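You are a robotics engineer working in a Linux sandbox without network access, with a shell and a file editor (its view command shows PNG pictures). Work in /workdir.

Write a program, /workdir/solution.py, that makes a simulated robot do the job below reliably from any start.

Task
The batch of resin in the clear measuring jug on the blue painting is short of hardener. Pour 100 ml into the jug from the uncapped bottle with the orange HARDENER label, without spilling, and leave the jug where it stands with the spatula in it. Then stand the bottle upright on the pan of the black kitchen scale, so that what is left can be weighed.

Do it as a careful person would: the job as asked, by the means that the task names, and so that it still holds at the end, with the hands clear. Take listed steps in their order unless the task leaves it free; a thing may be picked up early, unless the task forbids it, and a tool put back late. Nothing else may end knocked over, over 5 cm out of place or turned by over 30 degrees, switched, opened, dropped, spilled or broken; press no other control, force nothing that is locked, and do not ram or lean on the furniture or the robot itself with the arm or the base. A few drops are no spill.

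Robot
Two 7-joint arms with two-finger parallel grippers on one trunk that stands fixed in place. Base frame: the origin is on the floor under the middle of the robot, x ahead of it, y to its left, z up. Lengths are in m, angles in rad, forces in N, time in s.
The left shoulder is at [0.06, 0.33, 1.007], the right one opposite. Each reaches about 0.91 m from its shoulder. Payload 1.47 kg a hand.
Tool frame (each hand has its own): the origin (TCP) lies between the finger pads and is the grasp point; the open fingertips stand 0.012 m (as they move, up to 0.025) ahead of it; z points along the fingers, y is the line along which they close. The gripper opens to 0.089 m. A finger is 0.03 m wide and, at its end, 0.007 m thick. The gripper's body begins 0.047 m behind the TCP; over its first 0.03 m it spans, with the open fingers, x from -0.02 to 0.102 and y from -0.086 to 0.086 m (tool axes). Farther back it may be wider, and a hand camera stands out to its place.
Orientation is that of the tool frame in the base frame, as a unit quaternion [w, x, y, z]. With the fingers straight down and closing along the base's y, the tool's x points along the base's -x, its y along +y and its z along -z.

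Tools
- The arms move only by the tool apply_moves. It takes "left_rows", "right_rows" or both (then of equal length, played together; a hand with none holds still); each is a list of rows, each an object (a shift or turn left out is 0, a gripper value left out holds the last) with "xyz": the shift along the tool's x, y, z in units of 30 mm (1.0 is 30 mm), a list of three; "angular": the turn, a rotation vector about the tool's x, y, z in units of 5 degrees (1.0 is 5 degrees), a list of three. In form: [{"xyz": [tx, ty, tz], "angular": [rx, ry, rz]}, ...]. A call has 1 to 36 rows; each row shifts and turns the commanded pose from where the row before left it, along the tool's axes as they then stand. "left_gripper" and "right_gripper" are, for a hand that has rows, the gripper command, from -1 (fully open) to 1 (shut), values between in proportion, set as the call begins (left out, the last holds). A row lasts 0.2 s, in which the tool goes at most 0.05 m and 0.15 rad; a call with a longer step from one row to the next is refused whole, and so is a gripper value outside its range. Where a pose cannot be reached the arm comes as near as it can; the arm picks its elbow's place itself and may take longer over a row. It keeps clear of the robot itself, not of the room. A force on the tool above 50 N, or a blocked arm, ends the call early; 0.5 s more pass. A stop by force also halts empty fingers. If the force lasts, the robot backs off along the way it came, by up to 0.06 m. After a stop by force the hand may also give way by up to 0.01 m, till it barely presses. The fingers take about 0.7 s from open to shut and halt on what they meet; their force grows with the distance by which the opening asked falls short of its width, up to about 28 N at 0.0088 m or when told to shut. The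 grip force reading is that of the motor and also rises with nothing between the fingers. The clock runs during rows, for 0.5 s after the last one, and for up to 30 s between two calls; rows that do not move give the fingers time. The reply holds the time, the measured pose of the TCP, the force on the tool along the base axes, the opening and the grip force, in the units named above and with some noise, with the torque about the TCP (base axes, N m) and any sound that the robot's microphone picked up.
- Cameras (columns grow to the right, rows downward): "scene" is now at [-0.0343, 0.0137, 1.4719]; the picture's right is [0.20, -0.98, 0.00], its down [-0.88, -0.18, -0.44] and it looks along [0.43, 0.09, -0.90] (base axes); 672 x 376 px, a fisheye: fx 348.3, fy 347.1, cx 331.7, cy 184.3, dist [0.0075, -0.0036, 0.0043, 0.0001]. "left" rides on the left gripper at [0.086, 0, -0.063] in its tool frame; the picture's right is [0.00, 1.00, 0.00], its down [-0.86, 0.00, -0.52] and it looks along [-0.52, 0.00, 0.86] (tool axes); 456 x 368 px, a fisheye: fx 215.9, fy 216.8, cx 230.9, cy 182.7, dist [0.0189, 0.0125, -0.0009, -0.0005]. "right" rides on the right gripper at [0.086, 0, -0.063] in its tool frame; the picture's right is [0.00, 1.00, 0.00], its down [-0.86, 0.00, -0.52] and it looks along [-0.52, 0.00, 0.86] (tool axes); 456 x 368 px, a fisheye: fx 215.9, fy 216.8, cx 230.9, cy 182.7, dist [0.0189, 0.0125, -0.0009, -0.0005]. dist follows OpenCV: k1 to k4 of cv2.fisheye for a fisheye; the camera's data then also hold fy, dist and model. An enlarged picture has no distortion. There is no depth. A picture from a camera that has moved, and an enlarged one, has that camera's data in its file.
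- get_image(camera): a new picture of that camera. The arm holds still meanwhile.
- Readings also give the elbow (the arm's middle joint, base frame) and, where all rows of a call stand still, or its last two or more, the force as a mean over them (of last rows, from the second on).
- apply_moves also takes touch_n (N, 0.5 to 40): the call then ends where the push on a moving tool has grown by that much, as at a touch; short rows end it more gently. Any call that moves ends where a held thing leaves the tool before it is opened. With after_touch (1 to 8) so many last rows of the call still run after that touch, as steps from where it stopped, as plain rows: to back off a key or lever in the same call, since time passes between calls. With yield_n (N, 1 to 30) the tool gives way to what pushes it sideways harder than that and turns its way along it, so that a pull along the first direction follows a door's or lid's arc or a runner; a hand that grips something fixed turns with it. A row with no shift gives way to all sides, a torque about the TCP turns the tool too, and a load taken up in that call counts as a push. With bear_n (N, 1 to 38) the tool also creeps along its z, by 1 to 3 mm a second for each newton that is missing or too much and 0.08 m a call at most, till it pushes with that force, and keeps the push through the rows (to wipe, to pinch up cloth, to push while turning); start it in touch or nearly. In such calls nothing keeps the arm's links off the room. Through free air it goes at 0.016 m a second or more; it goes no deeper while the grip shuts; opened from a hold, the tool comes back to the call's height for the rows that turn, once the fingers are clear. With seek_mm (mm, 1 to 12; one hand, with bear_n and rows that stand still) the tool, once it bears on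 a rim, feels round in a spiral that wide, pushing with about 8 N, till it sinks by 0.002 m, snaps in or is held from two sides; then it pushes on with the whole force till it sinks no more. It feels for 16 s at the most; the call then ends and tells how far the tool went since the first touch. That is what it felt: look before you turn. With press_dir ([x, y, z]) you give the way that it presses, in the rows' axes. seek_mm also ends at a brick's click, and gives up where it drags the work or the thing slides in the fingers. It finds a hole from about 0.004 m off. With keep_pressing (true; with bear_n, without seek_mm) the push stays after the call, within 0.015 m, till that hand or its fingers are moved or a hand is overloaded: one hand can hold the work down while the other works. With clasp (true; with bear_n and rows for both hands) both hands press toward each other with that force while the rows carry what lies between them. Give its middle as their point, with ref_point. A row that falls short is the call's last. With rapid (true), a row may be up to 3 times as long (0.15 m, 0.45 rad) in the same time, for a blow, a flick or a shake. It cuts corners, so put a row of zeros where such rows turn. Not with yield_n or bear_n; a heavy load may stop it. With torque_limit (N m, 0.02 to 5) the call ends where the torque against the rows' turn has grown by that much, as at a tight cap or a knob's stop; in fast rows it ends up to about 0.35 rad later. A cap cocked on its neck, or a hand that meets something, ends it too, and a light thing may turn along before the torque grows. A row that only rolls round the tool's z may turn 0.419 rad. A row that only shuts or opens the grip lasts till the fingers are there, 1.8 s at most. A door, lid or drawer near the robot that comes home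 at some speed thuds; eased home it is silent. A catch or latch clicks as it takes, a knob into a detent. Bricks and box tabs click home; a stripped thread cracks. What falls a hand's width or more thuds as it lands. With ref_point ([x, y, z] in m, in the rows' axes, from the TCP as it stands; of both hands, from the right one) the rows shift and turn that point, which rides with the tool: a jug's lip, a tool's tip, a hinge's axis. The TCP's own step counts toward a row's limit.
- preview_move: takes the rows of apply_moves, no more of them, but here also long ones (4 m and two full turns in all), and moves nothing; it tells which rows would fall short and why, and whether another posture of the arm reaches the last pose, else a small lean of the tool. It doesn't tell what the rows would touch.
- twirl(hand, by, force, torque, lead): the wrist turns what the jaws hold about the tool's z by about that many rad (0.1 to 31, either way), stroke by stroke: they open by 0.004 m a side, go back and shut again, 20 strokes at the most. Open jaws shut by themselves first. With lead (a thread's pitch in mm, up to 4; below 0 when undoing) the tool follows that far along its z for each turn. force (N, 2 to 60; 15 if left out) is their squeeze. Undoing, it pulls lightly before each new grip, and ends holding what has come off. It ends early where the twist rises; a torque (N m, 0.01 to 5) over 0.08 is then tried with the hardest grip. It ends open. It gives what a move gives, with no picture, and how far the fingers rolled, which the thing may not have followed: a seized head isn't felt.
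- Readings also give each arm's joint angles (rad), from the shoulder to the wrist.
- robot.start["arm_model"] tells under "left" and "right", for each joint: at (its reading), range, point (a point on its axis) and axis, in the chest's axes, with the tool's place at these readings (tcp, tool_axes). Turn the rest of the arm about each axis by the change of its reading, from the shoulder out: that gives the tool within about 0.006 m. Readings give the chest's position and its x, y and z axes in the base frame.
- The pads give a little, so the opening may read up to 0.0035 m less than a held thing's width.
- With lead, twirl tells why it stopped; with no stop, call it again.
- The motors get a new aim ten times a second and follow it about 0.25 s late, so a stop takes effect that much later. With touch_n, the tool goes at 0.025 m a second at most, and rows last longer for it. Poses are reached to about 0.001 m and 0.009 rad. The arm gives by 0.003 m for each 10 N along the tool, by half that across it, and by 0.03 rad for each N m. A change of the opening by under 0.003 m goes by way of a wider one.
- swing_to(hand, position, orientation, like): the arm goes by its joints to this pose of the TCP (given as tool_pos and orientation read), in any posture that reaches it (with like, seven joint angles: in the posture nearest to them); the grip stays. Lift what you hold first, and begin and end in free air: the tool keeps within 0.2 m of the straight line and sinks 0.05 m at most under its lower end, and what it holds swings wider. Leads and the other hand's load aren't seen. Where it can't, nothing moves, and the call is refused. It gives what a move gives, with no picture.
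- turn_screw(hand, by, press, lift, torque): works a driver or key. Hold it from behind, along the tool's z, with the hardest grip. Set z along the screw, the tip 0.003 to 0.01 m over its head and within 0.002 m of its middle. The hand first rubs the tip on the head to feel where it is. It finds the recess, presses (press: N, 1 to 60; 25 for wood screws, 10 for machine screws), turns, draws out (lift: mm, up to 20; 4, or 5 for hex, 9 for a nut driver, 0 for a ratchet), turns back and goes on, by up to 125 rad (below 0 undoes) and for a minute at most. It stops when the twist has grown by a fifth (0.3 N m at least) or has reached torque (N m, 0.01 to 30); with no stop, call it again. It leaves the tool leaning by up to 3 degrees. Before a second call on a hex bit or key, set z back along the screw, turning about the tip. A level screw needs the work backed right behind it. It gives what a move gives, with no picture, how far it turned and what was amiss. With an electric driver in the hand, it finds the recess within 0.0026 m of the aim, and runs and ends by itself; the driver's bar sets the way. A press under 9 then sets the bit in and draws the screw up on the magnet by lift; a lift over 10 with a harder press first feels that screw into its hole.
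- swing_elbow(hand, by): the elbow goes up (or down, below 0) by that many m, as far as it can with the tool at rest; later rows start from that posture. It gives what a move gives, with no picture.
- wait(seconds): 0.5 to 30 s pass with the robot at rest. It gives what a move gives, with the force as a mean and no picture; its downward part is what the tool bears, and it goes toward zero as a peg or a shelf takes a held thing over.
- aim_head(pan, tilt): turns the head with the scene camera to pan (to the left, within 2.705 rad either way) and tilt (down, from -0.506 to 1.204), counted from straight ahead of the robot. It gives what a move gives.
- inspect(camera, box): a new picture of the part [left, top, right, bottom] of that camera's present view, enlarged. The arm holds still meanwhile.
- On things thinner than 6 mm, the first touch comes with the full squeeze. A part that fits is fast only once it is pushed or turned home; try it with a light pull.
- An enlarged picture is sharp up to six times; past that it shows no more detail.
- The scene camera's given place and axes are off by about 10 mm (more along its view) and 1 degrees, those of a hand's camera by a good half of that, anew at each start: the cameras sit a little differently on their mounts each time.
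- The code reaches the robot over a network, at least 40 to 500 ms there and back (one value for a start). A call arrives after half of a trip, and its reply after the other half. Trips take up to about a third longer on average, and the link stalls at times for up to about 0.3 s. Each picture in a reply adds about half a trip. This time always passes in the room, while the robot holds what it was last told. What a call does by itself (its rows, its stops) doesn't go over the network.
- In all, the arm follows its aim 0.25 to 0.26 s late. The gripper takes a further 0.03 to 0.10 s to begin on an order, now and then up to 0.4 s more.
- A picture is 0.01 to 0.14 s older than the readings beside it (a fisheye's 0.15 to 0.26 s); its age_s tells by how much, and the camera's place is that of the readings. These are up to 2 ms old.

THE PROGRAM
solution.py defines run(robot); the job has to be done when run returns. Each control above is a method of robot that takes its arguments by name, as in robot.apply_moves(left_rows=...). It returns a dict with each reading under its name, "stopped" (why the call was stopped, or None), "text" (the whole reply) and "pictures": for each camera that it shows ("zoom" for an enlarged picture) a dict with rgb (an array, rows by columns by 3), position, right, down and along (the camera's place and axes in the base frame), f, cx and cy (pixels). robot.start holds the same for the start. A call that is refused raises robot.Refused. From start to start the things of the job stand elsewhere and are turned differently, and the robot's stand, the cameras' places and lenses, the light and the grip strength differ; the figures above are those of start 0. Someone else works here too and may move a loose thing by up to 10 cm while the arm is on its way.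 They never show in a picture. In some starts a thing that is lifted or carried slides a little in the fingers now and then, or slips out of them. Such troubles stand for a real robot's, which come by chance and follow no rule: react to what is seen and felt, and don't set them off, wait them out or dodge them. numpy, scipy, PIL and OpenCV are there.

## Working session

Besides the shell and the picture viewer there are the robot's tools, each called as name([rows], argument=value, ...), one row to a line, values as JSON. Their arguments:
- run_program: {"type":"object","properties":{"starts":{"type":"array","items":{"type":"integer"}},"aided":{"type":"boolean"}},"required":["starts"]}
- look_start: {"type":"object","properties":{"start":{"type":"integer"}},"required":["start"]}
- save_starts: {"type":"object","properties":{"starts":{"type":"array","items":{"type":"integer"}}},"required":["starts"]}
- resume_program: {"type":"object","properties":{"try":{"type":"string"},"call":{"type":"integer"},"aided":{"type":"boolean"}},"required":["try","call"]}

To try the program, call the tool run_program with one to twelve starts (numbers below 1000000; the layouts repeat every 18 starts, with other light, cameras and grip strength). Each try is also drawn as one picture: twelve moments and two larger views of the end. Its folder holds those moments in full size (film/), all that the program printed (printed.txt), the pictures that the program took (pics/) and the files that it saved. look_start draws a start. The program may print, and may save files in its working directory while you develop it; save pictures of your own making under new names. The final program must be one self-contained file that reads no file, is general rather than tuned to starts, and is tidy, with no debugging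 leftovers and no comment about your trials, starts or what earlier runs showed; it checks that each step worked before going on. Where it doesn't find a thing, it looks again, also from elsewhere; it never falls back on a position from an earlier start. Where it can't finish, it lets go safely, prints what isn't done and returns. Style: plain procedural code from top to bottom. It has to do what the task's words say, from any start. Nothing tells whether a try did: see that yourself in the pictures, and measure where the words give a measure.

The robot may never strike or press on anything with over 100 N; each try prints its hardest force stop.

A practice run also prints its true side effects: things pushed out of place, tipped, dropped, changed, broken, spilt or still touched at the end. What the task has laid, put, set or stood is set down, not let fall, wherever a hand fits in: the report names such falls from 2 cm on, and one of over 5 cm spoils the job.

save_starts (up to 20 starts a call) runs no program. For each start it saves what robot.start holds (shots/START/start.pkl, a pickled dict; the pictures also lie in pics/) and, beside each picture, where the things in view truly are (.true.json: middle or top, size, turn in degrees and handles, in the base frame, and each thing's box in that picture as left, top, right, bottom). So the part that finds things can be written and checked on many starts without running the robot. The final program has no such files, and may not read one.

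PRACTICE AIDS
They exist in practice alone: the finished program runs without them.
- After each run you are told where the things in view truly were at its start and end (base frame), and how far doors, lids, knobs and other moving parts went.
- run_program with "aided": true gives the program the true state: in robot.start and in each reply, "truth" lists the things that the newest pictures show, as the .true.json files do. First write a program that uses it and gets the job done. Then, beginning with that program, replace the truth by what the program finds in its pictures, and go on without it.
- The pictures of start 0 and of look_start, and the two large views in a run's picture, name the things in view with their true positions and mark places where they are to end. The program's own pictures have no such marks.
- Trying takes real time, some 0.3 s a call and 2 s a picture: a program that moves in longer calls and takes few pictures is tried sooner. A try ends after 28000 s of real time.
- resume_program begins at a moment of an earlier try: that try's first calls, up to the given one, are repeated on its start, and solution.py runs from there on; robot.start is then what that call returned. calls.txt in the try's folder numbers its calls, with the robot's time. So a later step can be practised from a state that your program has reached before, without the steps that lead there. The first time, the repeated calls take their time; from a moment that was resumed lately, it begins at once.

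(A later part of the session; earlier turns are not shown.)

```bash
cd /workdir && sed -n 1,480p dev/main.py
```

```text
"""Pour 100 ml of hardener into the measuring jug, then stand the bottle on the kitchen scale.

The left arm handles the bottle. The right hand only lends its camera, which watches the scale.
The hardener goes in by portions, and the wrist weighs the bottle between them.
"""
import math
from types import SimpleNamespace

import cv2
import numpy as np
from scipy import ndimage
from scipy.spatial.transform import Rotation

UP = np.array([0.0, 0.0, 1.0])
FINGERS_DOWN = np.diag([-1.0, 1.0, -1.0])

# The things (m). The bottle is known by the orange ring that its cap left on the neck.
RING_RADIUS = 0.0171
RING_HEIGHT = 0.1675
LIP_OVER_RING = 0.016
LIP_RADIUS = 0.016
RIM_RADIUS = 0.0645
SCALE_LENGTH, SCALE_WIDTH, SCALE_HEIGHT = 0.22, 0.17, 0.018
DISPLAY_OFFSET, PAN_OFFSET = 0.084, 0.018

# The grip: from the side and somewhat from above, so that the hand clears the cups on the bench.
GRIP_PITCH = math.radians(30)
GRIP_HEIGHT = 0.112
GRIP_OPENING = 0.057
FULL_OPENING = 0.089
WRIST_ON_TOP = [0.8, -0.2, 0.0, 2.2, -1.8, 0.6, 2.1]

# The pour (tilts in degrees, masses in g). The bottle tips to the left, over the near side of the jug.
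DOSE = 100 * 0.97
POUR_YAW = math.radians(15)
POUR_WAY = np.array([math.cos(math.radians(85)), math.sin(math.radians(85)), 0.0])
LIP_FROM_RIM = np.array([-0.020, -0.027, 0.055])
READY_TILT, STEEPEST_TILT = 70.0, 95.0
# Held level for long, the bottle would drain to about LEVEL_MASS, and it keeps MASS_PER_DEGREE more for each
# degree short of that. One short dip lets out DIP_SHARE of the excess.
LEVEL_MASS, MASS_PER_DEGREE, DIP_SHARE = 224.0, 20.0, 0.6


# ---------------------------------------------------------------- geometry

def unit(v):
    return v / np.linalg.norm(v)


def heading(yaw):
    return np.array([math.cos(yaw), math.sin(yaw), 0.0])


def side_grip(yaw):
    """Tool axes for holding an upright bottle, with the hand camera on top."""
    z = heading(yaw) * math.cos(GRIP_PITCH) - UP * math.sin(GRIP_PITCH)
    y = np.cross(heading(yaw), UP)
    return np.stack([np.cross(y, z), y, z], axis=1)


def yaw_toward(place):
    """The way from which the left hand comes at a place on the bench."""
    return math.atan2(place[1] - 0.1, place[0])


def turn_between(start, end):
    return Rotation.from_matrix(start.T @ end).as_rotvec()


def eased(count):
    return (1 - np.cos(np.pi * np.arange(1, count + 1) / count)) / 2


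def pour_pose(rim, held, tilt):
    """The tool's pose at a tilt: beside the jug when upright, with the lip over it when steep."""
    tip = Rotation.from_rotvec(np.cross(UP, POUR_WAY) * math.radians(tilt)).as_matrix()
    stages = [0, 55, READY_TILT, 82]
    lip = (rim + LIP_FROM_RIM - POUR_WAY * np.interp(tilt, stages, [0.18, 0.04, 0.005, 0])
           + UP * np.interp(tilt, stages, [0.145, 0.04, 0.018, 0]))
    axes = tip @ side_grip(POUR_YAW)
    return lip - tip @ (UP * LIP_OVER_RING + POUR_WAY * LIP_RADIUS) - axes @ held, axes


# ---------------------------------------------------------------- reading pictures

def project(pic, points):
    rays = np.asarray(points) - pic["position"]
    x, y, z = rays @ pic["right"], rays @ pic["down"], rays @ pic["along"]
    if pic.get("model") == "fisheye":
        across = np.hypot(x, y) + 1e-12
        angle = np.arctan2(across, z)
        stretch = angle * (1 + sum(k * angle ** (2 * i + 2) for i, k in enumerate(pic["dist"]))) / across
    else:
        stretch = 1 / np.maximum(z, 1e-6)
    return np.stack([pic["cx"] + pic["f"] * x * stretch, pic["cy"] + pic.get("fy", pic["f"]) * y * stretch], axis=-1)


def seen_from(pic, origin, axes):
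    """The same picture, with its camera given in another frame."""
    turned = {name: axes.T @ pic[name] for name in ("right", "down", "along")}
    return dict(pic, position=axes.T @ (pic["position"] - origin), **turned)


def middle_of_view(pic, height):
    along = np.asarray(pic["along"])
    return pic["position"] + along * (height - pic["position"][2]) / min(along[2], -0.3)


def plane_view(pic, image, centre, half, cell, axes):
    """The image as seen square on in a plane; rows run along the first axis and columns along the second."""
    n = round(half / cell)
    grid = np.moveaxis(np.mgrid[-n:n + 1, -n:n + 1], 0, -1) * cell
    pixels = project(pic, centre + grid @ axes[:, :2].T).astype(np.float32)
    return cv2.remap(image, pixels[..., 0], pixels[..., 1], cv2.INTER_LINEAR, borderValue=math.nan)


def peak(scores, centre, cell, axes):
    """The best cell of a plane view and the place that it stands for."""
    index = np.unravel_index(scores.argmax(), scores.shape)
    return index, centre + axes[:, :2] @ (np.array(index) - scores.shape[0] // 2) * cell


def circle_scores(view, radius, gap):
    """For each centre, how much of the circle round it is a thin bright line (0 to 1)."""
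    margin = math.ceil(radius + gap)
    size = view.shape[0] - 2 * margin
    angles = np.linspace(0, 2 * np.pi, 48, endpoint=False)
    total = np.zeros((size, size), np.float32)
    for angle in angles:
        corners = [(margin + round(r * math.cos(angle)), margin + round(r * math.sin(angle)))
                   for r in (radius - gap, radius, radius + gap)]
        inner, line, outer = (view[i:i + size, j:j + size] for i, j in corners)
        ridge = np.maximum(np.nan_to_num(line - np.maximum(inner, outer)), 0)
        total += ridge / (ridge + 0.5)
    return total / len(angles)


def find_circle(pic, image, radius, gap, near, reach, rise, axes=np.eye(3)):
    """Centre and score of the best circle of this radius, within reach of near and within rise of its plane."""
    best, best_score = np.array(near, float), 0.0
    for cell, spacing in ((gap / 2.5, gap / radius / 2.5), (gap / 8, gap / radius / 12)):
        sight = best - pic["position"]
        depth = max(abs(sight @ axes[:, 2]), 0.02)
        best_score = 0.0
        for ratio in np.exp(np.arange(math.log(max(1 - rise / depth, 0.4)), math.log(1 + rise / depth), spacing)):
            centre = pic["position"] + sight * ratio
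            view = plane_view(pic, image, centre, reach + radius + gap, cell, axes)
            scores = circle_scores(cv2.GaussianBlur(view, (0, 0), gap / cell / 4), radius / cell, gap / cell)
            index, place = peak(scores, centre, cell, axes)
            if scores[index] > best_score:
                best, best_score = place, scores[index]
        reach, rise = gap, 0.6 * depth * gap / radius
    return best, best_score


def find_ring(pic, near, reach, rise, least=0.33, axes=np.eye(3)):
    """Centre of the orange ring on the bottle's neck, or None."""
    rgb = pic["rgb"].astype(np.float32)
    orange = np.clip((rgb[..., 0] - rgb[..., 1]) / (rgb.sum(axis=2) + 30), 0, 0.3) / 0.08
    centre, score = find_circle(pic, orange, RING_RADIUS, 0.004, near, reach, rise, axes)
    return centre if score > least else None


def find_rim(pic, near, reach, rise):
    """Centre of the jug's rim, or None."""
    pale = np.log(pic["rgb"].min(axis=2).astype(np.float32) + 30) / 0.15
    centre, score = find_circle(pic, pale, RIM_RADIUS, 0.005, near, reach, rise)
    return centre if score > 0.33 else None


def box_means(view, cell, along, across, length, width):
    """For each cell, the mean over a box that lies so far along the rows and across them (m)."""
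    means = cv2.blur(view, (round(width / cell) | 1, round(length / cell) | 1))
    return np.roll(means, (-round(along / cell), -round(across / cell)), (0, 1))


def find_pan(pic, near, reach):
    """Middle of the scale's pan, or None. The scale is a dark gap in the yellow bench with a display at one end."""
    rgb = pic["rgb"].astype(np.float32)
    yellow = np.maximum(rgb[..., :2].min(axis=2) - rgb[..., 2], 0)
    yellow = np.minimum(yellow / max(np.percentile(yellow, 85), 1), 1).astype(np.float32)
    light = (rgb[..., 1] / max(np.percentile(rgb[..., 1], 90), 1)).astype(np.float32)
    centre = near - UP * SCALE_HEIGHT / 2
    cell, band = 0.003, 0.024
    best, best_score = None, 0.25
    for yaw in np.radians(np.arange(-90, 90, 3)):
        axes = Rotation.from_rotvec(UP * yaw).as_matrix()
        bench = np.nan_to_num(plane_view(pic, yellow, centre, reach + 0.14, cell, axes))
        shine = np.nan_to_num(plane_view(pic, light, centre, reach + 0.14, cell, axes), nan=1)
        border = 0
        for side in (-1, 1):
            for outside in (-1, 1):
                along, across = (side * (size + outside * band) / 2 for size in (SCALE_LENGTH, SCALE_WIDTH))
                border += outside * (box_means(bench, cell, along, 0, band, SCALE_WIDTH - band)
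                                     + box_means(bench, cell, 0, across, SCALE_LENGTH - band, band)) / 4
        scores = border * np.clip(1.5 - 1.5 * box_means(shine, cell, 0, 0, SCALE_LENGTH, SCALE_WIDTH), 0, 1)
        index, place = peak(scores, centre, cell, axes)
        if scores[index] > best_score:
            display = {}
            for end in (-1, 1):
                left, middle, right = (box_means(shine, cell, end * DISPLAY_OFFSET, across, 0.02, width)[index]
                                       for across, width in ((-0.052, 0.02), (0, 0.05), (0.052, 0.02)))
                display[end] = middle - max(left, right)
            front = max(display, key=display.get)
            if display[front] > 0.12:
                best, best_score = place - axes[:, 0] * front * PAN_OFFSET + UP * SCALE_HEIGHT / 2, scores[index]
    return best


def find_camera_shift(mount, pictures):
    """How far a hand camera sits from its given place (tool axes), from the outline of the open fingers; or None."""
    bright = np.log(np.max([pic["rgb"].max(axis=2) for pic in pictures], axis=0).astype(np.float32) + 20)
    corners = np.array([[0.015, 0.0515, -0.012], [0.015, 0.0515, 0.0105], [0.015, 0.0455, 0.0105],
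                        [-0.015, 0.0445, 0.011], [-0.015, 0.0445, -0.02]])
    points, outward = [], []
    for side in (-1, 1):
        outline = corners * [1, side, 1]
        for start, end in zip(outline, outline[1:]):
            du, dv = unit(project(mount, end) - project(mount, start))
            for share in np.linspace(0.2, 0.8, 6):
                points.append(start + (end - start) * share)
                outward.append([-side * dv, side * du])
    shift, contrast = np.zeros(3), 0.0
    for step, n, width in ((0.0015, 16, 3.0), (0.0003, 7, 1.2)):
        shifts = shift + np.mgrid[-n:n + 1, -n:n + 1, -n:n + 1].reshape(3, -1).T * step
        pixels = project(mount, np.array(points) - shifts[:, None])
        outside, inside = (ndimage.map_coordinates(bright, (pixels + way * width * np.array(outward)).T[::-1], order=1)
                           for way in (1, -1))
        contrasts = np.clip(outside - inside, -0.3, 1).mean(axis=0)
        shift, contrast = shifts[contrasts.argmax()], contrasts.max()
    return shift if contrast > 0.35 else None


# ---------------------------------------------------------------- moving and feeling

def pose_of(reply, hand):
    w, x, y, z = reply[hand + "_orientation"]
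    return np.array(reply[hand + "_tool_pos"]), Rotation.from_quat([x, y, z, w]).as_matrix()


def wait(job, seconds):
    for _ in range(4):
        try:
            job.reply = job.robot.wait(seconds=seconds)
            return
        except job.robot.Refused as refusal:
            print("A wait was refused:", refusal)
    raise RuntimeError("the robot does not answer")


def follow(job, poses, hand="left", **options):
    """Go through the poses, one to a row. Tells whether the hand got to the last without a stop."""
    place, axes = job.aim[hand]
    rows = []
    for next_place, next_axes in poses:
        rows.append({"xyz": (axes.T @ (next_place - place) / 0.03).tolist(),
                     "angular": (np.degrees(turn_between(axes, next_axes)) / 5).tolist()})
        place, axes = next_place, next_axes
    try:
        job.reply = job.robot.apply_moves(**{hand + "_rows": rows}, **options)
    except job.robot.Refused as refusal:
        print("A move was refused:", refusal)
        wait(job, 0.5)
    true_place, true_axes = pose_of(job.reply, hand)
    arrived = (not job.reply["stopped"] and np.linalg.norm(true_place - place) < 0.007
               and np.linalg.norm(turn_between(true_axes, axes)) < 0.03)
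    job.aim[hand] = (place, axes) if arrived else (true_place, true_axes)
    return arrived


def move(job, place, axes=None, hand="left", speed=0.12, **options):
    """Go straight to a pose, starting and ending gently. Tells whether the hand got there without a stop."""
    start, start_axes = job.aim[hand]
    turn = turn_between(start_axes, start_axes if axes is None else axes)
    seconds = np.pi / 2 * max(np.linalg.norm(place - start) / speed, np.linalg.norm(turn) / 0.4)
    shares = eased(int(np.clip(math.ceil(seconds / 0.2), 2, 36)))
    poses = [(start + (place - start) * s, start_axes @ Rotation.from_rotvec(turn * s).as_matrix()) for s in shares]
    return follow(job, poses, hand, **options)


def move_or_fail(job, place, axes=None, hand="left", speed=0.12):
    axes = job.aim[hand][1] if axes is None else axes
    if not move(job, place, axes, hand, speed) and (job.reply["stopped"] or not move(job, place, axes, hand, speed)):
        raise RuntimeError(f"the {hand} hand did not get to {np.round(place, 2)}")


def swing(job, place, axes):
    """Bring the empty left hand to a pose high over the bench, in the posture that suits pouring."""
    x, y, z, w = Rotation.from_matrix(axes).as_quat()
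    for detour in ([0, 0, 0], [-0.05, 0.05, 0], [-0.05, 0.1, 0.05]):
        try:
            job.reply = job.robot.swing_to(hand="left", position=(place + detour).tolist(),
                                           orientation=[w, x, y, z], like=WRIST_ON_TOP)
        except job.robot.Refused:
            continue
        job.aim["left"] = pose_of(job.reply, "left")
        return
    raise RuntimeError("the left arm finds no way to the bottle")


def set_opening(job, opening):
    follow(job, [job.aim["left"]] * 5, left_gripper=1 - 2 * opening / FULL_OPENING)


def weigh(job, seconds):
    """The mass that the left hand bears (g)."""
    count = math.ceil(seconds / 15)
    forces = []
    for _ in range(count):
        wait(job, seconds / count)
        forces.append(job.reply["left_mean force"][2])
    return -np.mean(forces) / 0.00981


# ---------------------------------------------------------------- looking

def picture(job, camera):
    """A new picture, with a hand camera at its true place."""
    pic = job.robot.get_image(camera=camera)["pictures"][camera]
    if camera in job.shift:
        pic = dict(pic, position=pic["position"] + job.aim[camera][1] @ job.shift[camera])
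    return pic


def lookouts(hand):
    """Places high over the bench's front edge from which a hand looks down on its half of it."""
    side = 1 if hand == "left" else -1
    return [np.array([x, side * y, 1.29]) for x, y in ((0.27, 0.42), (0.27, 0.28), (0.36, 0.35), (0.30, 0.15))]


def prepare_hand(job, hand):
    """Take a hand out of the head's view, and find where its camera really sits."""
    pictures = [job.robot.start["pictures"][hand]]
    job.mount[hand] = seen_from(pictures[0], *pose_of(job.robot.start, hand))
    for place in lookouts(hand):
        move(job, place, FINGERS_DOWN, hand, speed=0.2, **{hand + "_gripper": -1})
        pictures.append(picture(job, hand))
        shift = find_camera_shift(job.mount[hand], pictures)
        if shift is not None:
            job.shift[hand] = shift
            job.mount[hand]["position"] += shift
            return
    raise RuntimeError(f"the {hand} camera does not see its fingers")


def search_from_above(job, hand, find):
    """Look with a hand from one lookout after another, then return it to the first."""
    found = None
    for place in lookouts(hand):
        move(job, place, FINGERS_DOWN, hand, speed=0.2)
        found = find(picture(job, hand))
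        if found is not None:
            break
    move(job, lookouts(hand)[0], FINGERS_DOWN, hand, speed=0.2)
    return found


def search_with_head(job, find):
    """Look over the bench part by part, enlarged."""
    for pan, tilt in ((0, 0.82), (-0.4, 0.82), (0.4, 0.82), (0, 1.05), (0, 0.6), (-0.75, 0.75), (0.75, 0.75)):
        job.robot.aim_head(pan=pan, tilt=tilt)
        found = find(job.robot.inspect(camera="scene", box=[224, 76, 448, 300])["pictures"]["zoom"])
        if found is not None:
            return found
    return None


def search_bottle(job):
    def find(pic):
        return find_ring(pic, middle_of_view(pic, 1.03), 0.3, 0.12)

    ring = search_with_head(job, find)
    for hand in ("left", "right"):
        if ring is None:
            ring = search_from_above(job, hand, find)
    if ring is None:
        raise RuntimeError("no upright hardener bottle is in sight")
    return ring


def search_jug(job, bench):
    rim = search_from_above(job, "left", lambda pic: find_rim(pic, middle_of_view(pic, bench + 0.21), 0.3, 0.07))
    if rim is None:
        raise RuntimeError("the jug is not in sight")
    return rim


def search_scale(job, bench):
    def find(pic):
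        return find_pan(pic, middle_of_view(pic, bench + SCALE_HEIGHT), 0.3)

    pan = search_from_above(job, "right", find)
    if pan is None:
        pan = search_with_head(job, find)
    if pan is None:
        raise RuntimeError("the scale is not in sight")
    return pan


def ring_in_hand(job):
    """The ring's centre in the tool frame, or None if it is not over the fingers."""
    pic = dict(job.mount["left"], rgb=picture(job, "left")["rgb"])
    upright = side_grip(0).T
    return find_ring(pic, upright @ UP * (RING_HEIGHT - GRIP_HEIGHT - 0.01), 0.025, 0.035, 0.22, upright)


def grip_error(held):
    """How far the bottle sits from the meant grip: ahead, to the left and up."""
    return side_grip(0) @ held - UP * (RING_HEIGHT - GRIP_HEIGHT)


def check_grip(job):
    """See how the bottle sits in the hand. Tells whether it sits well enough to be tipped."""
    held = ring_in_hand(job)
    if held is None or job.reply["left_opening"] < GRIP_OPENING + 0.004:
        return False
    job.held = held
    ahead, _, up = grip_error(held)
    return abs(ahead) < 0.009 and up > -0.016


# ---------------------------------------------------------------- handling the bottle

def over_bottle(ring, back, up):
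    """A pose so far behind and above the grip of a standing bottle."""
    yaw = yaw_toward(ring)
    return ring + UP * (GRIP_HEIGHT - RING_HEIGHT + up) - heading(yaw) * back, side_grip(yaw)


def back_away(job):
    """Draw the open hand up and back from the bottle."""
    place, axes = job.aim["left"]
    move_or_fail(job, place - 0.06 * unit(axes[:, 2] * [1, 1, 0]) + 0.09 * UP, speed=0.08)


def sight_bottle(job, ring):
    """Bring the hand in front of the bottle, following it if it has been moved. Returns its ring, or None."""
    move_or_fail(job, *over_bottle(ring, 0.09, 0.17))
    ring = find_ring(picture(job, "left"), ring, 0.16, 0.06)
    for _ in range(4):
        if ring is None:
            break
        move_or_fail(job, *over_bottle(ring, 0.06, 0.09))
        expected, ring = ring, find_ring(picture(job, "left"), ring, 0.13, 0.02)
        if ring is not None and np.linalg.norm(ring - expected) < 0.012:
            return ring
    return None


def put_down(job, spot):
    """Lower the upright bottle until what lies at the spot bears it, then let go and back away."""
    for _ in range(5):
        place, axes = job.aim["left"]
        depth = (place + axes @ job.held)[2] - RING_HEIGHT - spot[2] + 0.015
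        count = int(np.clip(depth / 0.0025, 2, 36))
        follow(job, [(place - UP * 0.0025 * i, axes) for i in range(1, count + 1)], touch_n=2.5)
        if weigh(job, 2) < 120:
            break
    else:
        raise RuntimeError("nothing bears the bottle")
    set_opening(job, FULL_OPENING)
    job.holding = False
    back_away(job)


def carry_over(job, spot, clearance):
    """Bring the bottle upright over a spot, with its foot so far above it."""
    axes = side_grip(yaw_toward(spot))
    move_or_fail(job, spot + UP * (RING_HEIGHT + clearance) - axes @ job.held, axes)


def grasp_and_lift(job, ring):
    """One try to take the bottle from where it stands. If it fails, the bottle stands free again."""
    place, axes = over_bottle(ring, 0, 0)
    held = ring_in_hand(job) if move(job, place, axes, speed=0.04, touch_n=4) else None
    if held is None or np.abs(grip_error(held)).max() > 0.006:
        print("The bottle is not between the fingers; backing away.")
        back_away(job)
        return False
    job.held, job.home, job.holding = held, ring - UP * RING_HEIGHT, True
```

```bash
cd /workdir && sed -n 480,670p dev/main.py; cat dev/k4.py dev/kin.py dev/pourgeo.py dev/dat.py dev/p4.py
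```

```text
    job.held, job.home, job.holding = held, ring - UP * RING_HEIGHT, True
    set_opening(job, GRIP_OPENING)
    if all(move(job, place + UP * height, speed=0.06) and check_grip(job) for height in (0.03, 0.07, 0.13)):
        return True
    print("The bottle slipped; setting it down to grip it anew.")
    if weigh(job, 2) > 120:
        put_down(job, job.home)
    else:
        set_opening(job, FULL_OPENING)
        job.holding = False
        back_away(job)
    return False


def pick_up(job, ring):
    for _ in range(6):
        sighted = sight_bottle(job, ring)
        if sighted is None:
            move_or_fail(job, *over_bottle(ring, 0.12, 0.27))
            move_or_fail(job, lookouts("left")[0], speed=0.2)
            ring = search_bottle(job)
            swing(job, *over_bottle(ring, 0.09, 0.27))
        elif grasp_and_lift(job, sighted):
            return
        else:
            ring = sighted
    raise RuntimeError("the bottle could not be picked up")


def put_back(job):
    """Stand the bottle where it was taken from."""
    carry_over(job, job.home, 0.13)
    check_grip(job)
    carry_over(job, job.home, 0.035)
    put_down(job, job.home)


# ---------------------------------------------------------------- pouring

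def tilt_now(job):
    axis = job.aim["left"][1] @ side_grip(0).T @ UP
    return math.degrees(math.acos(min(axis[2], 1)))


def follow_tilts(job, tilts):
    return follow(job, [pour_pose(job.rim, job.held, tilt) for tilt in tilts])


def right_bottle(job):
    """Tip the bottle back quickly, let the last drops fall in the jug, then bring it upright beside it."""
    for _ in range(3):
        if tilt_now(job) > READY_TILT + 1:
            follow_tilts(job, [*np.linspace(tilt_now(job), READY_TILT, 9)[1:], *[READY_TILT] * 4])
        if READY_TILT + 1 >= tilt_now(job) > 2:
            follow_tilts(job, tilt_now(job) * (1 - eased(32)))
    if tilt_now(job) > 2:
        raise RuntimeError("the bottle could not be brought upright")


def sight_jug(job):
    """Hold the bottle beside the jug, following the jug if it has been moved."""
    detours = [[-0.06, -0.06, 0.03], [0.04, -0.03, 0.05], [-0.08, 0.04, 0.08]]
    detour = [0, 0, 0]
    for _ in range(8):
        place, axes = pour_pose(job.rim, job.held, 0)
        move_or_fail(job, place + detour, axes)
        expected, rim = job.rim, find_rim(picture(job, "left"), job.rim, 0.14, 0.03)
        if rim is not None:
            job.rim = rim
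            if not any(detour) and np.linalg.norm(rim - expected) < 0.015:
                return
            detour = [0, 0, 0]
        elif detours:
            detour = detours.pop(0)
        else:
            break
    raise RuntimeError("the jug is no longer in sight")


def ready_to_pour(job):
    """Bring the bottle's lip over the jug, just short of pouring, with a sound grip."""
    for _ in range(4):
        sight_jug(job)
        if not follow_tilts(job, READY_TILT * eased(32)):
            raise RuntimeError("the bottle could not be brought over the jug")
        if check_grip(job):
            return
        print("The bottle has slid in the fingers; setting it down to grip it anew.")
        right_bottle(job)
        put_back(job)
        pick_up(job, job.home + UP * RING_HEIGHT)
    raise RuntimeError("the bottle keeps sliding in the fingers")


def pour(job):
    """Pour in ever smaller portions, learning from each how steep the next must be."""
    sight_jug(job)
    full = mass = weigh(job, 90)
    level_mass, last_held = LEVEL_MASS, None
    for _ in range(10):
        missing = DOSE - job.poured
        if missing < 4:
            break
        ready_to_pour(job)
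        # A bottle that sits otherwise than for the last portion may run sooner, so it is tipped with more care.
        slid = 0 if last_held is None else abs(grip_error(job.held)[0] - grip_error(last_held)[0])
        unsure = last_held is None or slid > 0.002
        if slid > 0.002:
            level_mass -= MASS_PER_DEGREE * 350 * slid
        last_held = job.held
        portion = missing * (0.55 if unsure else 0.75 if missing > 20 else 1.0)
        tilt = min(90 - (mass - portion / DIP_SHARE - level_mass) / MASS_PER_DEGREE, STEEPEST_TILT)
        tilt = max(tilt, READY_TILT + 8)
        follow_tilts(job, [*np.linspace(READY_TILT, tilt - 5, 7)[1:], *np.linspace(tilt - 5, tilt, 7)[1:], *[tilt] * 7])
        right_bottle(job)
        before, mass = mass, weigh(job, 30)
        if full - mass > DOSE - 20:
            mass = (mass + weigh(job, 30)) / 2
        if job.reply["left_opening"] < GRIP_OPENING + 0.004:
            raise RuntimeError("the bottle is no longer in the hand")
        job.poured = full - mass
        print(f"Tipped to {tilt:.1f} degrees: {job.poured:.0f} g poured so far.")
        shown = before - (before - mass) / DIP_SHARE - (90 - tilt) * MASS_PER_DEGREE
        level_mass += (0.8 if unsure else 0.5) * (shown - level_mass)
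    if job.poured < DOSE - 8:
        raise RuntimeError("too little hardener comes out")


# ---------------------------------------------------------------- weighing what is left

def stand_on_scale(job):
    """Stand the bottle on the pan, and see that it does stand there."""
    for _ in range(3):
        pan = search_scale(job, job.home[2])
        for _ in range(4):
            carry_over(job, pan, 0.11)
            expected, pan = pan, find_pan(picture(job, "right"), pan, 0.13)
            if pan is None:
                carry_over(job, job.home, 0.13)
                pan = search_scale(job, job.home[2])
            if np.linalg.norm(pan - expected) < 0.012:
                break
        check_grip(job)
        carry_over(job, pan, 0.035)
        put_down(job, pan)
        ring = find_ring(picture(job, "left"), pan + UP * RING_HEIGHT, 0.13, 0.03)
        if ring is not None and np.linalg.norm(ring - pan - UP * RING_HEIGHT) < 0.028:
            return
        print("The bottle does not stand in the middle of the pan; picking it up again.")
        pick_up(job, pan + UP * RING_HEIGHT if ring is None else ring)
    raise RuntimeError("the bottle does not stay on the pan")


def withdraw(job):
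    place, axes = job.aim["left"]
    move(job, np.array([0.38, 0.05, max(place[2], 1.22)]), side_grip(0), speed=0.15)


def let_go_safely(job):
    if job.holding:
        try:
            right_bottle(job)
            put_back(job)
            withdraw(job)
        except (RuntimeError, job.robot.Refused) as trouble:
            print("The bottle could not be put back:", trouble)


def run(robot):
    job = SimpleNamespace(robot=robot, reply=robot.start, mount={}, shift={}, holding=False, poured=0.0,
                          aim={hand: pose_of(robot.start, hand) for hand in ("left", "right")},
                          held=None, home=None, rim=None)
    steps_left = ["pour 100 ml of hardener into the jug", "stand the bottle on the scale"]
    try:
        for hand in ("left", "right"):
            prepare_hand(job, hand)
        ring = search_bottle(job)
        job.rim = search_jug(job, ring[2] - RING_HEIGHT)
        swing(job, *over_bottle(ring, 0.09, 0.27))
        pick_up(job, ring)
        pour(job)
        steps_left.pop(0)
        stand_on_scale(job)
        withdraw(job)
        print(f"Done: about {job.poured:.0f} g of hardener poured, and the bottle stands on the scale.")
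    except (RuntimeError, robot.Refused) as trouble:
        print(f"Stopped, as {trouble}. About {job.poured:.0f} g poured. Not done: {'; '.join(steps_left)}.")
        let_go_safely(job)
from kin import *
import json, pourgeo
import main as M
np.set_printoptions(precision=2, suppress=True, linewidth=220)
d=math.radians
s = pickle.load(open('/workdir/shots/0/start.pkl', 'rb')); A = arm_of(s, 'left')
print([np.round(j['range'],2).tolist() for j in s['arm_model']['left']['joints']] if 'joints' in s['arm_model']['left'] else s['arm_model']['left'].keys())
def follow(q,path):
    Q=[]; bad=0
    for (p0,R0),(p1,R1) in zip(path,path[1:]):
        rv=Rot.from_matrix(R0.T@R1).as_rotvec(); n=int(max(np.linalg.norm(p1-p0)/.02,np.linalg.norm(rv)/.06))+1
        for i in range(1,n+1):
            q,ok=ik(A,p0+(p1-p0)*i/n,R0@Rot.from_rotvec(rv*i/n).as_matrix(),q,30); bad+=not ok; Q.append(q)
    return np.array(Q),bad
held=M.side_grip(0).T@M.UP*(M.RING_HEIGHT-M.GRIP_HEIGHT)
if __name__=='__main__':
  for yaw,az in ((15,85),(0,90),(10,100),(20,110),(-10,80)):
    M.POUR_YAW=d(yaw); M.POUR_WAY=M.heading(d(az))
    out=[]
    for t in (0,30,55,62,70,76,82,90):
        p,R=M.pour_pose(np.zeros(3),held,t); Q=R@M.side_grip(M.POUR_YAW).T
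        c=pourgeo.clear(np.vstack([pourgeo.HAND@R.T+p,(pourgeo.BOT-[0,0,M.GRIP_HEIGHT])@Q.T+p])); out.append('%d:%d/%d'%(t,c[0]*1000,c[1]*1000))
    print(yaw,az,*out)
    for jx,jy in ((.543,.3735),(.543,.4235),(.443,.4235),(.443,.3235),(.543,.3235)):
        ring=np.array([jx+.02,jy-.45,1.0275]); rim=np.array([jx,jy,1.079])
        q,ok=ik(A,*M.over_bottle(ring,.09,.27),M.WRIST_ON_TOP)
        path=[M.over_bottle(ring,.09,.27),M.over_bottle(ring,0,0),M.over_bottle(ring,0,.13)]+[M.pour_pose(rim,held,t) for t in (0,20,40,55,70,82,91)]
        Q,bad=follow(q,path)
        print('   ',jx,jy,ok,bad,'end',Q[-1],'min',Q.min(0),'max',Q.max(0),'step',round(np.abs(np.diff(Q,axis=0)).max(),2))
import sys; sys.path.insert(0,'/workdir/dev')
from lib import *
def arm_of(start, hand):
    m = start["arm_model"][hand]
    C = np.array(start["chest axes"], float).T
    o = np.array(start["chest position"], float)
    ax = np.array(m["axis"]) @ C.T
    U,_,Vt = np.linalg.svd(C @ np.array(m["tool_axes"]).T)
    return dict(at=np.array(m["at"]), range=np.array(m["range"]), point=np.array(m["point"]) @ C.T + o,
                axis=ax/np.linalg.norm(ax,axis=1)[:,None], tcp=C @ np.array(m["tcp"]) + o, R=U@Vt)
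def rodr(a, t):
    K = np.array([[0, -a[2], a[1]], [a[2], 0, -a[0]], [-a[1], a[0], 0]])
    return np.eye(3) + math.sin(t) * K + (1 - math.cos(t)) * K @ K
def fk(A, q):
    R = np.eye(3); t = np.zeros(3); P = []; W = []
    for i in range(7):
        P.append(R @ A["point"][i] + t); W.append(R @ A["axis"][i])
        Q = rodr(A["axis"][i], q[i] - A["at"][i])
        t = R @ (A["point"][i] - Q @ A["point"][i]) + t
        R = R @ Q
    return R @ A["tcp"] + t, R @ A["R"], np.array(P), np.array(W)
def ik(A, p, R, q, it=100):
    q = np.array(q, float)
    for _ in range(it):
        p1, R1, P, W = fk(A, q)
        e = np.r_[p - p1, 0.3*Rot.from_matrix(R @ R1.T).as_rotvec()]
        if np.linalg.norm(e) < 1e-4: return q, True
        J = np.r_[np.cross(W, p1 - P).T, 0.3*W.T]
        dq = J.T @ np.linalg.solve(J @ J.T + 1e-4 * np.eye(6), e)
        dq *= min(1, 0.3 / np.abs(dq).max())
        q = np.clip(q + dq, A["range"][:, 0] + 0.02, A["range"][:, 1] - 0.02)
    return q, False
if __name__ == '__main__':
    np.set_printoptions(precision=2, suppress=True, linewidth=200)
    s = pickle.load(open('/workdir/shots/0/start.pkl', 'rb'))
    A = arm_of(s, 'left')
    s4 = pickle.load(open('/workdir/shots/17/start.pkl', 'rb'))
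    print(fk(A, s4['left_joint angles'])[:2], s4['left_tool_pos'])
    print(fk(A, np.zeros(7)))
    for k in range(18):
        d=pickle.load(open(f'/workdir/shots/{k}/start.pkl', 'rb')); print(k, d['left_joint angles'], d['right_joint angles'])
    rng = np.random.default_rng(0)
    p = np.array([0.55, -0.1, 0.97]); R = side_R(-0.6, 0.3)
    out = []
    for k in range(60):
        q, ok = ik(A, p, R, rng.uniform(A['range'][:, 0], A['range'][:, 1]))
        if ok:
            P = fk(A, q)[2]
            if P[3][2] > 1.15: out.append((q, P[3], P[4]))
    for q, e, w in sorted(out, key=lambda a: a[0][4]): print(q, e, w)
from lib import *
d=math.radians
S_=np.array([0.001,0.004,0.133,0.161,0.183]); R_=np.array([0.031,0.0343,0.0343,0.0153,0.0153])
def kept(tilt):
    s=np.linspace(0.001,0.183,1000); r=np.interp(s,S_,R_)
    # liquid where u > c (u toward the pour side)
    c=np.clip((R_[-1]-(0.183-s)/math.tan(tilt))/r,-1,1)
    return np.trapezoid(r*r*(np.arccos(c)-c*np.sqrt(1-c*c)),s)*1e6
def box(x,y,z,n=5):
    return np.array(np.meshgrid(np.linspace(*x,n),np.linspace(*y,n),np.linspace(*z,n))).reshape(3,-1).T
def hand():
    P=[]
    for sg in (1,-1):
        for z,y in zip(np.linspace(.018,-.09,23),np.interp(np.linspace(.018,-.09,23),[-.09,-.055,-.025,-.015,.018],[.05,.077,.062,.05,.042])):
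            P+= [[x,sg*yy,z] for x in (-.016,0,.016) for yy in (y,y-.008)]
    for z in np.linspace(-.047,-.147,11):
        w=np.interp(z,[-.147,-.047],[.038,.02]); P+=[[x,y,z] for x in np.linspace(-w,w,5) for y in np.linspace(-.052,.052,7)]
    for z in np.linspace(-.147,-.29,10):
        P+=[[.045*math.cos(a),.045*math.sin(a),z] for a in np.linspace(0,6.28,16)]
    return np.vstack([P,box((.07,.102),(-.015,.015),(-.085,-.05)),box((-.06,-.03),(-.02,.02),(-.115,-.08))])
def bottle():
    s=np.linspace(0,.183,30); a=np.linspace(0,6.28,24)
    r=np.interp(s,S_,R_+.001)
    return np.array([[ri*math.cos(b),ri*math.sin(b),si] for si,ri in zip(s,r) for b in a])
HAND=hand(); BOT=bottle()
def clear(P):
    # jug axis at origin, rim z=0; spout toward -y
    def cyl(c,r):
        dr=np.hypot(P[:,0]-c[0],P[:,1]-c[1])-r; dz=P[:,2]
        return np.where((dr<0)&(dz<0),np.maximum(dr,dz),np.hypot(np.maximum(dr,0),np.maximum(dz,0))).min()
    a=np.array([.033,-.0115,-.031]); v=unit([math.sin(d(31))*math.cos(d(-16)),math.sin(d(31))*math.sin(d(-16)),math.cos(d(31))])
    t=np.clip((P-a)@v,-.12,.122); sp=np.linalg.norm(P-a-t[:,None]*v,axis=1).min()-.012
    return min(cyl((0,0),.065),cyl((0,-.06),.018),cyl((0,.1),.03)),sp
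def config(p,h,yaw,az,tilt,lip):
    u=np.array([math.cos(az),math.sin(az),0]); Q=Rot.from_rotvec(np.cross([0,0,1],u)*tilt).as_matrix()
    R=Q@side_R(yaw,p); foot=lip-Q@(np.array([0,0,.183])+.016*u); tcp=foot+Q@[0,0,h]
    return tcp,R,np.vstack([HAND@R.T+tcp,BOT@Q.T+foot])
if __name__=='__main__':
    print([(t,round(kept(d(t)))) for t in (1,40,50,55,60,65,70,72,74,76,78,80,82,84,86,88)])
    for p,h in ((18,.10),(30,.107)):
      for rel in (90,75,60,45):
        for lipxy in ((-.01,-.02),(-.02,-.025)):
          az=75; out=[]
          for tilt in (60,70,80):
            for z in np.arange(0.01,.2,.002):
                c=clear(config(d(p),h,d(az-rel),d(az),d(tilt),np.r_[lipxy,z])[2])
                if c[0]>.015: break
            out.append((round(z*1000),round(c[1]*1000)))
          print(p,h,'rel',rel,lipxy,out)
import pickle, glob, numpy as np, cv2
def load(pattern='runs/01[5-9]_start*/data.pkl'):
    out={}
    for f in sorted(glob.glob('/workdir/'+pattern)):
        out[int(f.split('start')[1].split('/')[0])]=pickle.load(open(f,'rb'))
    return out
def get(D,tag,k=0):
    L=[e for e in D if e['tag']==tag]
    return L[k] if L else None
def bgr(e): return cv2.cvtColor(e['pic']['rgb'],cv2.COLOR_RGB2BGR)
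def sheet(ims,cols,path='/workdir/view/a.png',scale=1):
    h=max(i.shape[0] for i in ims); w=max(i.shape[1] for i in ims)
    rows=-(-len(ims)//cols); out=np.zeros((rows*h,cols*w,3),np.uint8)
    for k,i in enumerate(ims):
        if i.ndim==2: i=cv2.cvtColor(i,cv2.COLOR_GRAY2BGR)
        out[k//cols*h:k//cols*h+i.shape[0],k%cols*w:k%cols*w+i.shape[1]]=i
    if scale!=1: out=cv2.resize(out,None,fx=scale,fy=scale,interpolation=cv2.INTER_AREA)
    cv2.imwrite(path,out)
from dat import *
import time
exec(open('main.py').read().replace('return best\n','return best,best_score\n'))
np.set_printoptions(precision=1,suppress=True,linewidth=200)
A=load()
for s,D in A.items():
    out=[]
    e=get(D,'start_left'); M=seen_from(e['pic'],*pose_of(e['read'],'left')); sh=find_camera_shift(M,[e['pic']]); M['position']+=sh; out+=[sh*1000]
    for tag in ('wide','tile2','right0','right2','right3','tile0','tile1'):
        e=get(D,tag); pic=e['pic']; pan=np.array(get(D,'right2')['truth']['kitchen scale pan']['top'])
        b,sc=find_pan(pic,middle_of_view(pic,.878),.45 if tag=='wide' else .3)
        out+=[tag,round(float(sc),2),None if b is None else (b-pan)[:2]*1000]
    print(s,*out); out=[]
    for tag in ('around','shut','lift','tilt65','over','left'):
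        pic=dict(M,rgb=get(D,tag)['pic']['rgb']); up=side_grip(0).T
        h=find_ring(pic,up@UP*(RING_HEIGHT-GRIP_HEIGHT-.01),.025,.035,.22,up)
        out+=[tag,None if h is None else grip_error(h)*1000]
    pic=get(D,'start_left')['pic']; r=find_rim(pic,middle_of_view(pic,1.07),.3,.07)
    print('   ',*out,'rim',None if r is None else r*1000)
```

```bash
cd /workdir && ls runs | tail -20; for s in 26 27 29; do echo == $s; cat runs/016_start$s/log.txt; done
```

```text
005_start5
006_start7
007_start5
008_start10
009_start10
010_start2
011_start5
012_start5
013_start5
014_start5
015_start20
015_start21
015_start22
015_start23
015_start24
015_start25
016_start26
016_start27
016_start28
016_start29
== 26
  shift left [-1.8  0.9 -0.9]
  shift right [-2.4  5.1  1.8]
  ring 0.56 [ 556. -114. 1046.] err [-16.8  -2.4  19.1] 8.3
  rim 0.38 [ 534.  425. 1086.] err [-9.3  1.   7. ] 9.6
  ring 0.59 [ 574. -114. 1026.] err [ 1.1 -2.  -1.4] 18.1
  ring 0.64 [ 572. -113. 1029.] err [-1.2 -1.4  2.2] 20.4
  held 0.53 [-0.6  2.1 -2.8] tilt 0 open 0.0887 0.1 26.2
  held 0.55 [ 0.2 -0.  -3.9] tilt 0 open 0.0681 26.3 29.7
  held 0.54 [ 0.2 -0.  -3.9] tilt 0 open 0.0681 26.0 31.6
  held 0.51 [ 0.2 -0.  -3.9] tilt 0 open 0.0681 25.8 33.9
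  rim 0.52 [ 543.  424. 1077.] err [-0.   0.2 -2.4] 39.2
  weigh 90 374.1 132.9 real 172
  rim 0.51 [ 543.  422. 1078.] err [ 0.3 -1.5 -0.7] 133.8
  held 0.52 [ 0.8 -0.  -3.9] tilt 70 open 0.0681 26.2 141.0
  peak 87.2 [1.141, -1.372, -1.117, 2.532, -1.031, 0.41, 1.651]
  weigh 30 318.0 186.6 real 306
Tipped to 86.9 degrees: 56 g poured so far.
  rim 0.51 [ 543.  422. 1078.] err [-0.4 -1.7 -0.5] 187.6
  held 0.42 [-4.2 -0.  -7.8] tilt 68 open 0.0673 26.0 194.8
  peak 85.3 [1.15, -1.368, -1.124, 2.515, -1.044, 0.429, 1.628]
  weigh 30 315.5 240.4 real 412
Tipped to 85.2 degrees: 59 g poured so far.
  rim 0.51 [ 543.  423. 1078.] err [-0.3 -0.7 -0.9] 241.4
  held 0.36 [ -8.5  -0.5 -10.8] tilt 67 open 0.0673 25.8 248.6
  peak 85.28 [1.15, -1.349, -1.145, 2.513, -1.035, 0.396, 1.606]
  weigh 30 317.0 294.3 real 519
Tipped to 85.1 degrees: 57 g poured so far.
  rim 0.51 [ 543.  422. 1077.] err [-0.2 -1.2 -1.7] 295.2
  held 0.31 [ -4.1  -0.4 -28.2] tilt 67 open 0.0673 25.5 302.4
The bottle has slid in the fingers; setting it down to grip it anew.
  held 0.37 [ -5.1   0.1 -28.2] tilt 12 open 0.0673 25.6 314.7
  STOP apply_moves stopped in row 19 (left hand): the force on the tool changed by as much as was asked; the  321.1
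  weigh 2 314.0 323.7 real 584
  STOP apply_moves stopped in row 2 (left hand): the force on the tool changed by as much as was asked; the c 324.7
  weigh 2 288.5 327.3 real 589
  STOP apply_moves stopped in row 2 (left hand): the force on the tool changed by as much as was asked; the c 328.3
  weigh 2 304.8 330.9 real 595
  STOP apply_moves stopped in row 2 (left hand): the force on the tool changed by as much as was asked; the c 331.9
  weigh 2 306.8 334.5 real 602
  STOP apply_moves stopped in row 2 (left hand): the force on the tool changed by as much as was asked; the c 335.5
  weigh 2 311.9 338.1 real 608
Stopped, as nothing bears the bottle. About 57 g poured. Not done: pour 100 ml of hardener into the jug; stand the bottle on the scale.
  held 0.34 [ -4.9   0.2 -30.3] tilt 10 open 0.0673 26.1 340.5
  STOP apply_moves stopped in row 13 (left hand): the force on the tool changed by as much as was asked; the  345.8
  weigh 2 299.7 348.4 real 626
  STOP apply_moves stopped in row 2 (left hand): the force on the tool changed by as much as was asked; the c 349.4
  weigh 2 308.9 352.0 real 633
  STOP apply_moves stopped in row 2 (left hand): the force on the tool changed by as much as was asked; the c 353.0
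  weigh 2 301.7 355.6 real 638
  STOP apply_moves stopped in row 2 (left hand): the force on the tool changed by as much as was asked; the c 356.6
  weigh 2 315.0 359.2 real 644
  STOP apply_moves stopped in row 3 (left hand): the force on the tool changed by as much as was asked; the c 360.3
  weigh 2 326.2 362.9 real 650
The bottle could not be put back: nothing bears the bottle
== 27
  shift left [ 9.6 -2.7 -6.9]
  shift right [ 5.7  4.2 -6. ]
  ring 0.58 [ 512. -172. 1019.] err [-18.5  -1.3  -7.8] 8.6
  rim 0.27 [ 376.  304. 1019.] err [-117.   -69.5  -60.2] 10.0
  rim 0.29 [ 484.  368. 1088.] err [-9.1 -5.2  9.4] 12.3
  rim 0.41 [ 493.  374. 1078.] err [-0.2  0.1 -1.4] 14.4
  ring 0.55 [ 533. -172. 1027.] err [ 2.  -1.1  0.1] 23.7
  ring 0.6 [ 531. -172. 1029.] err [ 0.4 -0.7  1.7] 26.0
  held 0.49 [-0.6  0.8 -1.1] tilt 0 open 0.0886 0.1 31.9
  held 0.53 [-0.1 -0.8 -1.1] tilt 0 open 0.069 27.7 35.3
  held 0.51 [-0.1 -0.8 -1.1] tilt 0 open 0.069 28.4 38.1
  held 0.51 [ 0.4 -0.8 -1.1] tilt 0 open 0.069 27.9 40.5
  rim 0.52 [ 495.  373. 1080.] err [ 2.  -0.3  0.6] 46.0
  weigh 90 375.8 140.0 real 174
  rim 0.52 [ 495.  374. 1080.] err [1.9 0.1 1. ] 141.0
  held 0.54 [ 1.9 -0.8 -1.1] tilt 70 open 0.0687 28.3 148.2
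  peak 87.05 [1.073, -1.414, -1.005, 2.688, -1.134, 0.428, 1.857]
  weigh 30 316.5 194.8 real 306
Tipped to 86.9 degrees: 59 g poured so far.
  rim 0.51 [ 496.  376. 1077.] err [ 3.1  2.6 -1.8] 195.8
  held 0.54 [ 2.5 -0.8 -1.1] tilt 70 open 0.0687 28.1 203.1
  peak 87.89 [1.073, -1.414, -1.025, 2.686, -1.138, 0.414, 1.854]
  weigh 30 293.1 248.9 real 426
  weigh 30 292.0 280.2 real 468
Tipped to 87.3 degrees: 83 g poured so far.
  rim 0.51 [ 495.  374. 1079.] err [2.1 0.3 0.1] 281.2
  held 0.54 [ 2.5 -0.3 -1.1] tilt 71 open 0.0687 27.7 288.4
  peak 87.83 [1.075, -1.408, -1.011, 2.686, -1.134, 0.412, 1.866]
  weigh 30 269.6 334.3 real 584
  weigh 30 275.2 365.5 real 623
Tipped to 87.5 degrees: 103 g poured so far.
  pan [ 493. -321.  879.] err [ 4.7 -1.3  1.2] 366.5
  pan [ 481. -321.  879.] err [-7.3 -1.3  1.2] 375.1
  held 0.53 [ 2.5 -0.8 -1.1] tilt 1 open 0.0687 27.9 375.1
  STOP apply_moves stopped in row 18 (left hand): the force on the tool changed by as much as was asked; the  381.5
  weigh 2 216.1 384.1 real 657
  STOP apply_moves stopped in row 3 (left hand): the force on the tool changed by as much as was asked; the c 385.4
  weigh 2 256.9 388.0 real 664
  STOP apply_moves stopped in row 3 (left hand): the force on the tool changed by as much as was asked; the c 389.1
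  weigh 2 33.6 391.7 real 672
  ring 0.57 [ 478. -323. 1046.] err [ 1.8 -1.3  0.8] 396.4
Done: about 103 g of hardener poured, and the bottle stands on the scale.
== 29
  shift left [-11.4  -3.9  10.5]
  shift right [ 0.9 -0.3 -0.6]
  ring 0.56 [ 495.   21. 1028.] err [-18.7  -1.6   1.3] 9.2
  rim 0.28 [ 378.  303. 1010.] err [-114.7  -70.2  -68.7] 10.6
  rim 0.31 [ 480.  369. 1083.] err [-13.   -4.8   4.1] 13.0
  rim 0.41 [ 490.  375. 1073.] err [-2.9  1.4 -6.1] 15.3
  ring 0.54 [ 517.   25. 1028.] err [3.1 1.9 1.1] 25.0
  ring 0.6 [ 514.   25. 1030.] err [0.5 1.7 3.2] 27.4
  held 0.39 [-1.8 -1.7 -3.4] tilt 0 open 0.089 0.0 33.3
  held 0.39 [-0.7 -0.1 -4.2] tilt 0 open 0.069 27.9 37.0
  held 0.39 [-0.7 -0.1 -4.2] tilt 0 open 0.069 27.9 39.2
  held 0.38 [-0.7 -0.1 -4.2] tilt 0 open 0.069 27.5 41.7
  rim 0.54 [ 493.  376. 1081.] err [0.2 2.2 1.9] 45.0
  weigh 90 375.1 139.3 real 171
  rim 0.53 [ 494.  376. 1080.] err [0.9 2.8 1.3] 140.3
  held 0.37 [-0.2 -0.1 -4.2] tilt 70 open 0.069 28.2 147.7
  peak 87.07 [1.154, -1.548, -1.018, 2.665, -1.269, 0.56, 1.922]
  weigh 30 321.6 193.9 real 304
Tipped to 86.9 degrees: 54 g poured so far.
  rim 0.53 [ 493.  376. 1080.] err [0.4 2.8 0.7] 194.9
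  held 0.37 [-0.2 -0.1 -4.2] tilt 70 open 0.069 28.0 202.3
  peak 88.17 [1.154, -1.553, -1.023, 2.667, -1.279, 0.553, 1.941]
  weigh 30 290.0 248.6 real 419
  weigh 30 295.6 279.9 real 458
Tipped to 87.8 degrees: 82 g poured so far.
  rim 0.54 [ 493.  376. 1081.] err [0.3 2.5 1.6] 280.9
  held 0.37 [-0.2 -0.1 -4.2] tilt 71 open 0.069 28.0 288.3
  peak 88.12 [1.155, -1.553, -1.019, 2.667, -1.276, 0.557, 1.941]
  weigh 30 271.7 334.4 real 569
  weigh 30 275.2 365.7 real 607
Tipped to 87.9 degrees: 102 g poured so far.
  pan [ 489. -324.  881.] err [ 0.8 -3.8  2.7] 366.8
  pan [ 486. -324.  881.] err [-2.2 -3.8  2.7] 375.8
  held 0.38 [ 0.2 -0.2 -5. ] tilt 0 open 0.069 28.2 375.8
  STOP apply_moves stopped in row 18 (left hand): the force on the tool changed by as much as was asked; the  382.3
  weigh 2 35.7 385.0 real 641
  ring 0.55 [ 487. -323. 1048.] err [0.9 0.8 3.3] 390.0
Done: about 102 g of hardener poured, and the bottle stands on the scale.
```

```bash
cd /workdir && ls runs/016_start27 runs/016_start27/film runs/016_start27/pics | head -80; cat runs/016_start28/log.txt; python3 - <<'E'
import cv2,numpy as np
a=[cv2.imread(f'runs/016_start{s}/display.png') for s in (27,29,28)]
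a=[cv2.resize(x,(450,450)) for x in a if x is not None]
cv2.imwrite('view/a.png',np.hstack(a))
E
```

```text
runs/016_start27:
calls.txt
data.pkl
display.png
film
film.png
log.txt
pics
printed.txt
solution.py

runs/016_start27/film:
00_0s.png
01_12s.png
02_38s.png
03_62s.png
04_109s.png
05_140s.png
06_179s.png
07_208s.png
08_265s.png
09_296s.png
10_375s.png
11_401s.png

runs/016_start27/pics:
000_left.json
000_left.png
000_right.json
000_right.png
000_scene.json
000_scene.png
002_left.json
002_left.png
005_right.json
005_right.png
007_zoom.json
007_zoom.png
009_left.json
009_left.png
012_left.json
012_left.png
014_left.json
014_left.png
019_left.json
019_left.png
021_left.json
021_left.png
024_left.json
024_left.png
027_left.json
027_left.png
030_left.json
030_left.png
032_left.json
032_left.png
035_left.json
035_left.png
049_left.json
049_left.png
052_left.json
052_left.png
062_left.json
062_left.png
064_left.json
064_left.png
078_left.json
078_left.png
080_left.json
080_left.png
092_right.json
092_right.png
096_right.json
096_right.png
097_left.json
097_left.png
108_left.json
108_left.png
110_right.json
110_right.png
  shift left [-4.2  1.8  3. ]
  shift right [-2.1 -1.5  0. ]
  ring 0.54 [ 555.   25. 1019.] err [-14.4   6.1  -7.9] 8.6
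  rim 0.39 [ 536.  422. 1082.] err [-6.8 -1.1  2.5] 10.0
  ring 0.57 [ 567.   19. 1029.] err [-1.9 -0.2  1.9] 18.9
  ring 0.61 [ 568.   18. 1026.] err [-0.6 -1.4 -0.7] 21.0
  held 0.39 [-0.3  0.3 -0.9] tilt 0 open 0.0888 0.2 27.2
  held 0.42 [ 0.2 -1.2 -0.9] tilt 0 open 0.0685 27.8 30.9
  held 0.4 [ 0.3 -1.2 -0.9] tilt 0 open 0.0685 28.1 32.9
  held 0.41 [ 0.3 -0.7 -0.9] tilt 0 open 0.0685 27.3 35.4
  rim 0.51 [ 542.  423. 1081.] err [-1.5 -0.8  2.2] 39.2
  weigh 90 373.1 133.2 real 170
  rim 0.51 [ 542.  424. 1081.] err [-1.4  0.3  1.8] 134.2
  held 0.45 [ 0.2 -1.3 -0.9] tilt 70 open 0.0685 27.8 141.5
  peak 87.06 [1.248, -1.566, -1.096, 2.501, -1.251, 0.599, 1.778]
  weigh 30 326.7 187.4 real 333
Tipped to 87.0 degrees: 46 g poured so far.
  rim 0.5 [ 542.  423. 1080.] err [-0.7 -0.1  1.5] 188.5
  held 0.44 [ 0.2 -1.3 -0.9] tilt 70 open 0.0681 27.6 195.8
  peak 88.4 [1.258, -1.583, -1.098, 2.498, -1.253, 0.602, 1.791]
  weigh 30 287.0 241.7 real 464
  weigh 30 289.0 273.0 real 503
Tipped to 88.5 degrees: 85 g poured so far.
  rim 0.5 [ 542.  425. 1080.] err [-1.2  1.   1. ] 274.0
  held 0.44 [ 0.2 -0.7 -0.9] tilt 70 open 0.0681 28.0 281.3
  peak 88.27 [1.257, -1.574, -1.094, 2.496, -1.241, 0.602, 1.787]
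  weigh 30 274.2 327.2 real 619
  weigh 30 268.6 358.5 real 658
Tipped to 88.2 degrees: 102 g poured so far.
  pan None err  359.5
  pan [ 533. -273.  877.] err [-5.4 -3.2 -1.2] 362.1
  pan [ 723. -111.  877.] err [185.5 158.6  -1.2] 371.6
  pan [925.  42. 877.] err [386.8 311.7  -1.2] 376.0
  SHORT left [ 925.   42. 1100.] [-52.1 -40.5  -0.4] [ 3.  -0.1 -1.5] [0.463, 1.208, -0.23, 0.298, -0.178, 0.649, 0.461]
  SHORT left [ 925.   42. 1100.] [-50.6 -38.3   0.2] [ 3.   0.1 -1.5] [0.469, 1.15, -0.229, 0.401, -0.194, 0.606, 0.471]
Stopped, as the left hand did not get to [0.9 0.  1.1]. About 102 g poured. Not done: stand the bottle on the scale.
  held 0.43 [ 0.2 -0.7 -0.9] tilt 0 open 0.0681 27.7 385.5
  STOP apply_moves stopped in row 16 (left hand): the force on the tool changed by as much as was asked; the  391.6
  weigh 2 37.7 394.2 real 720
```

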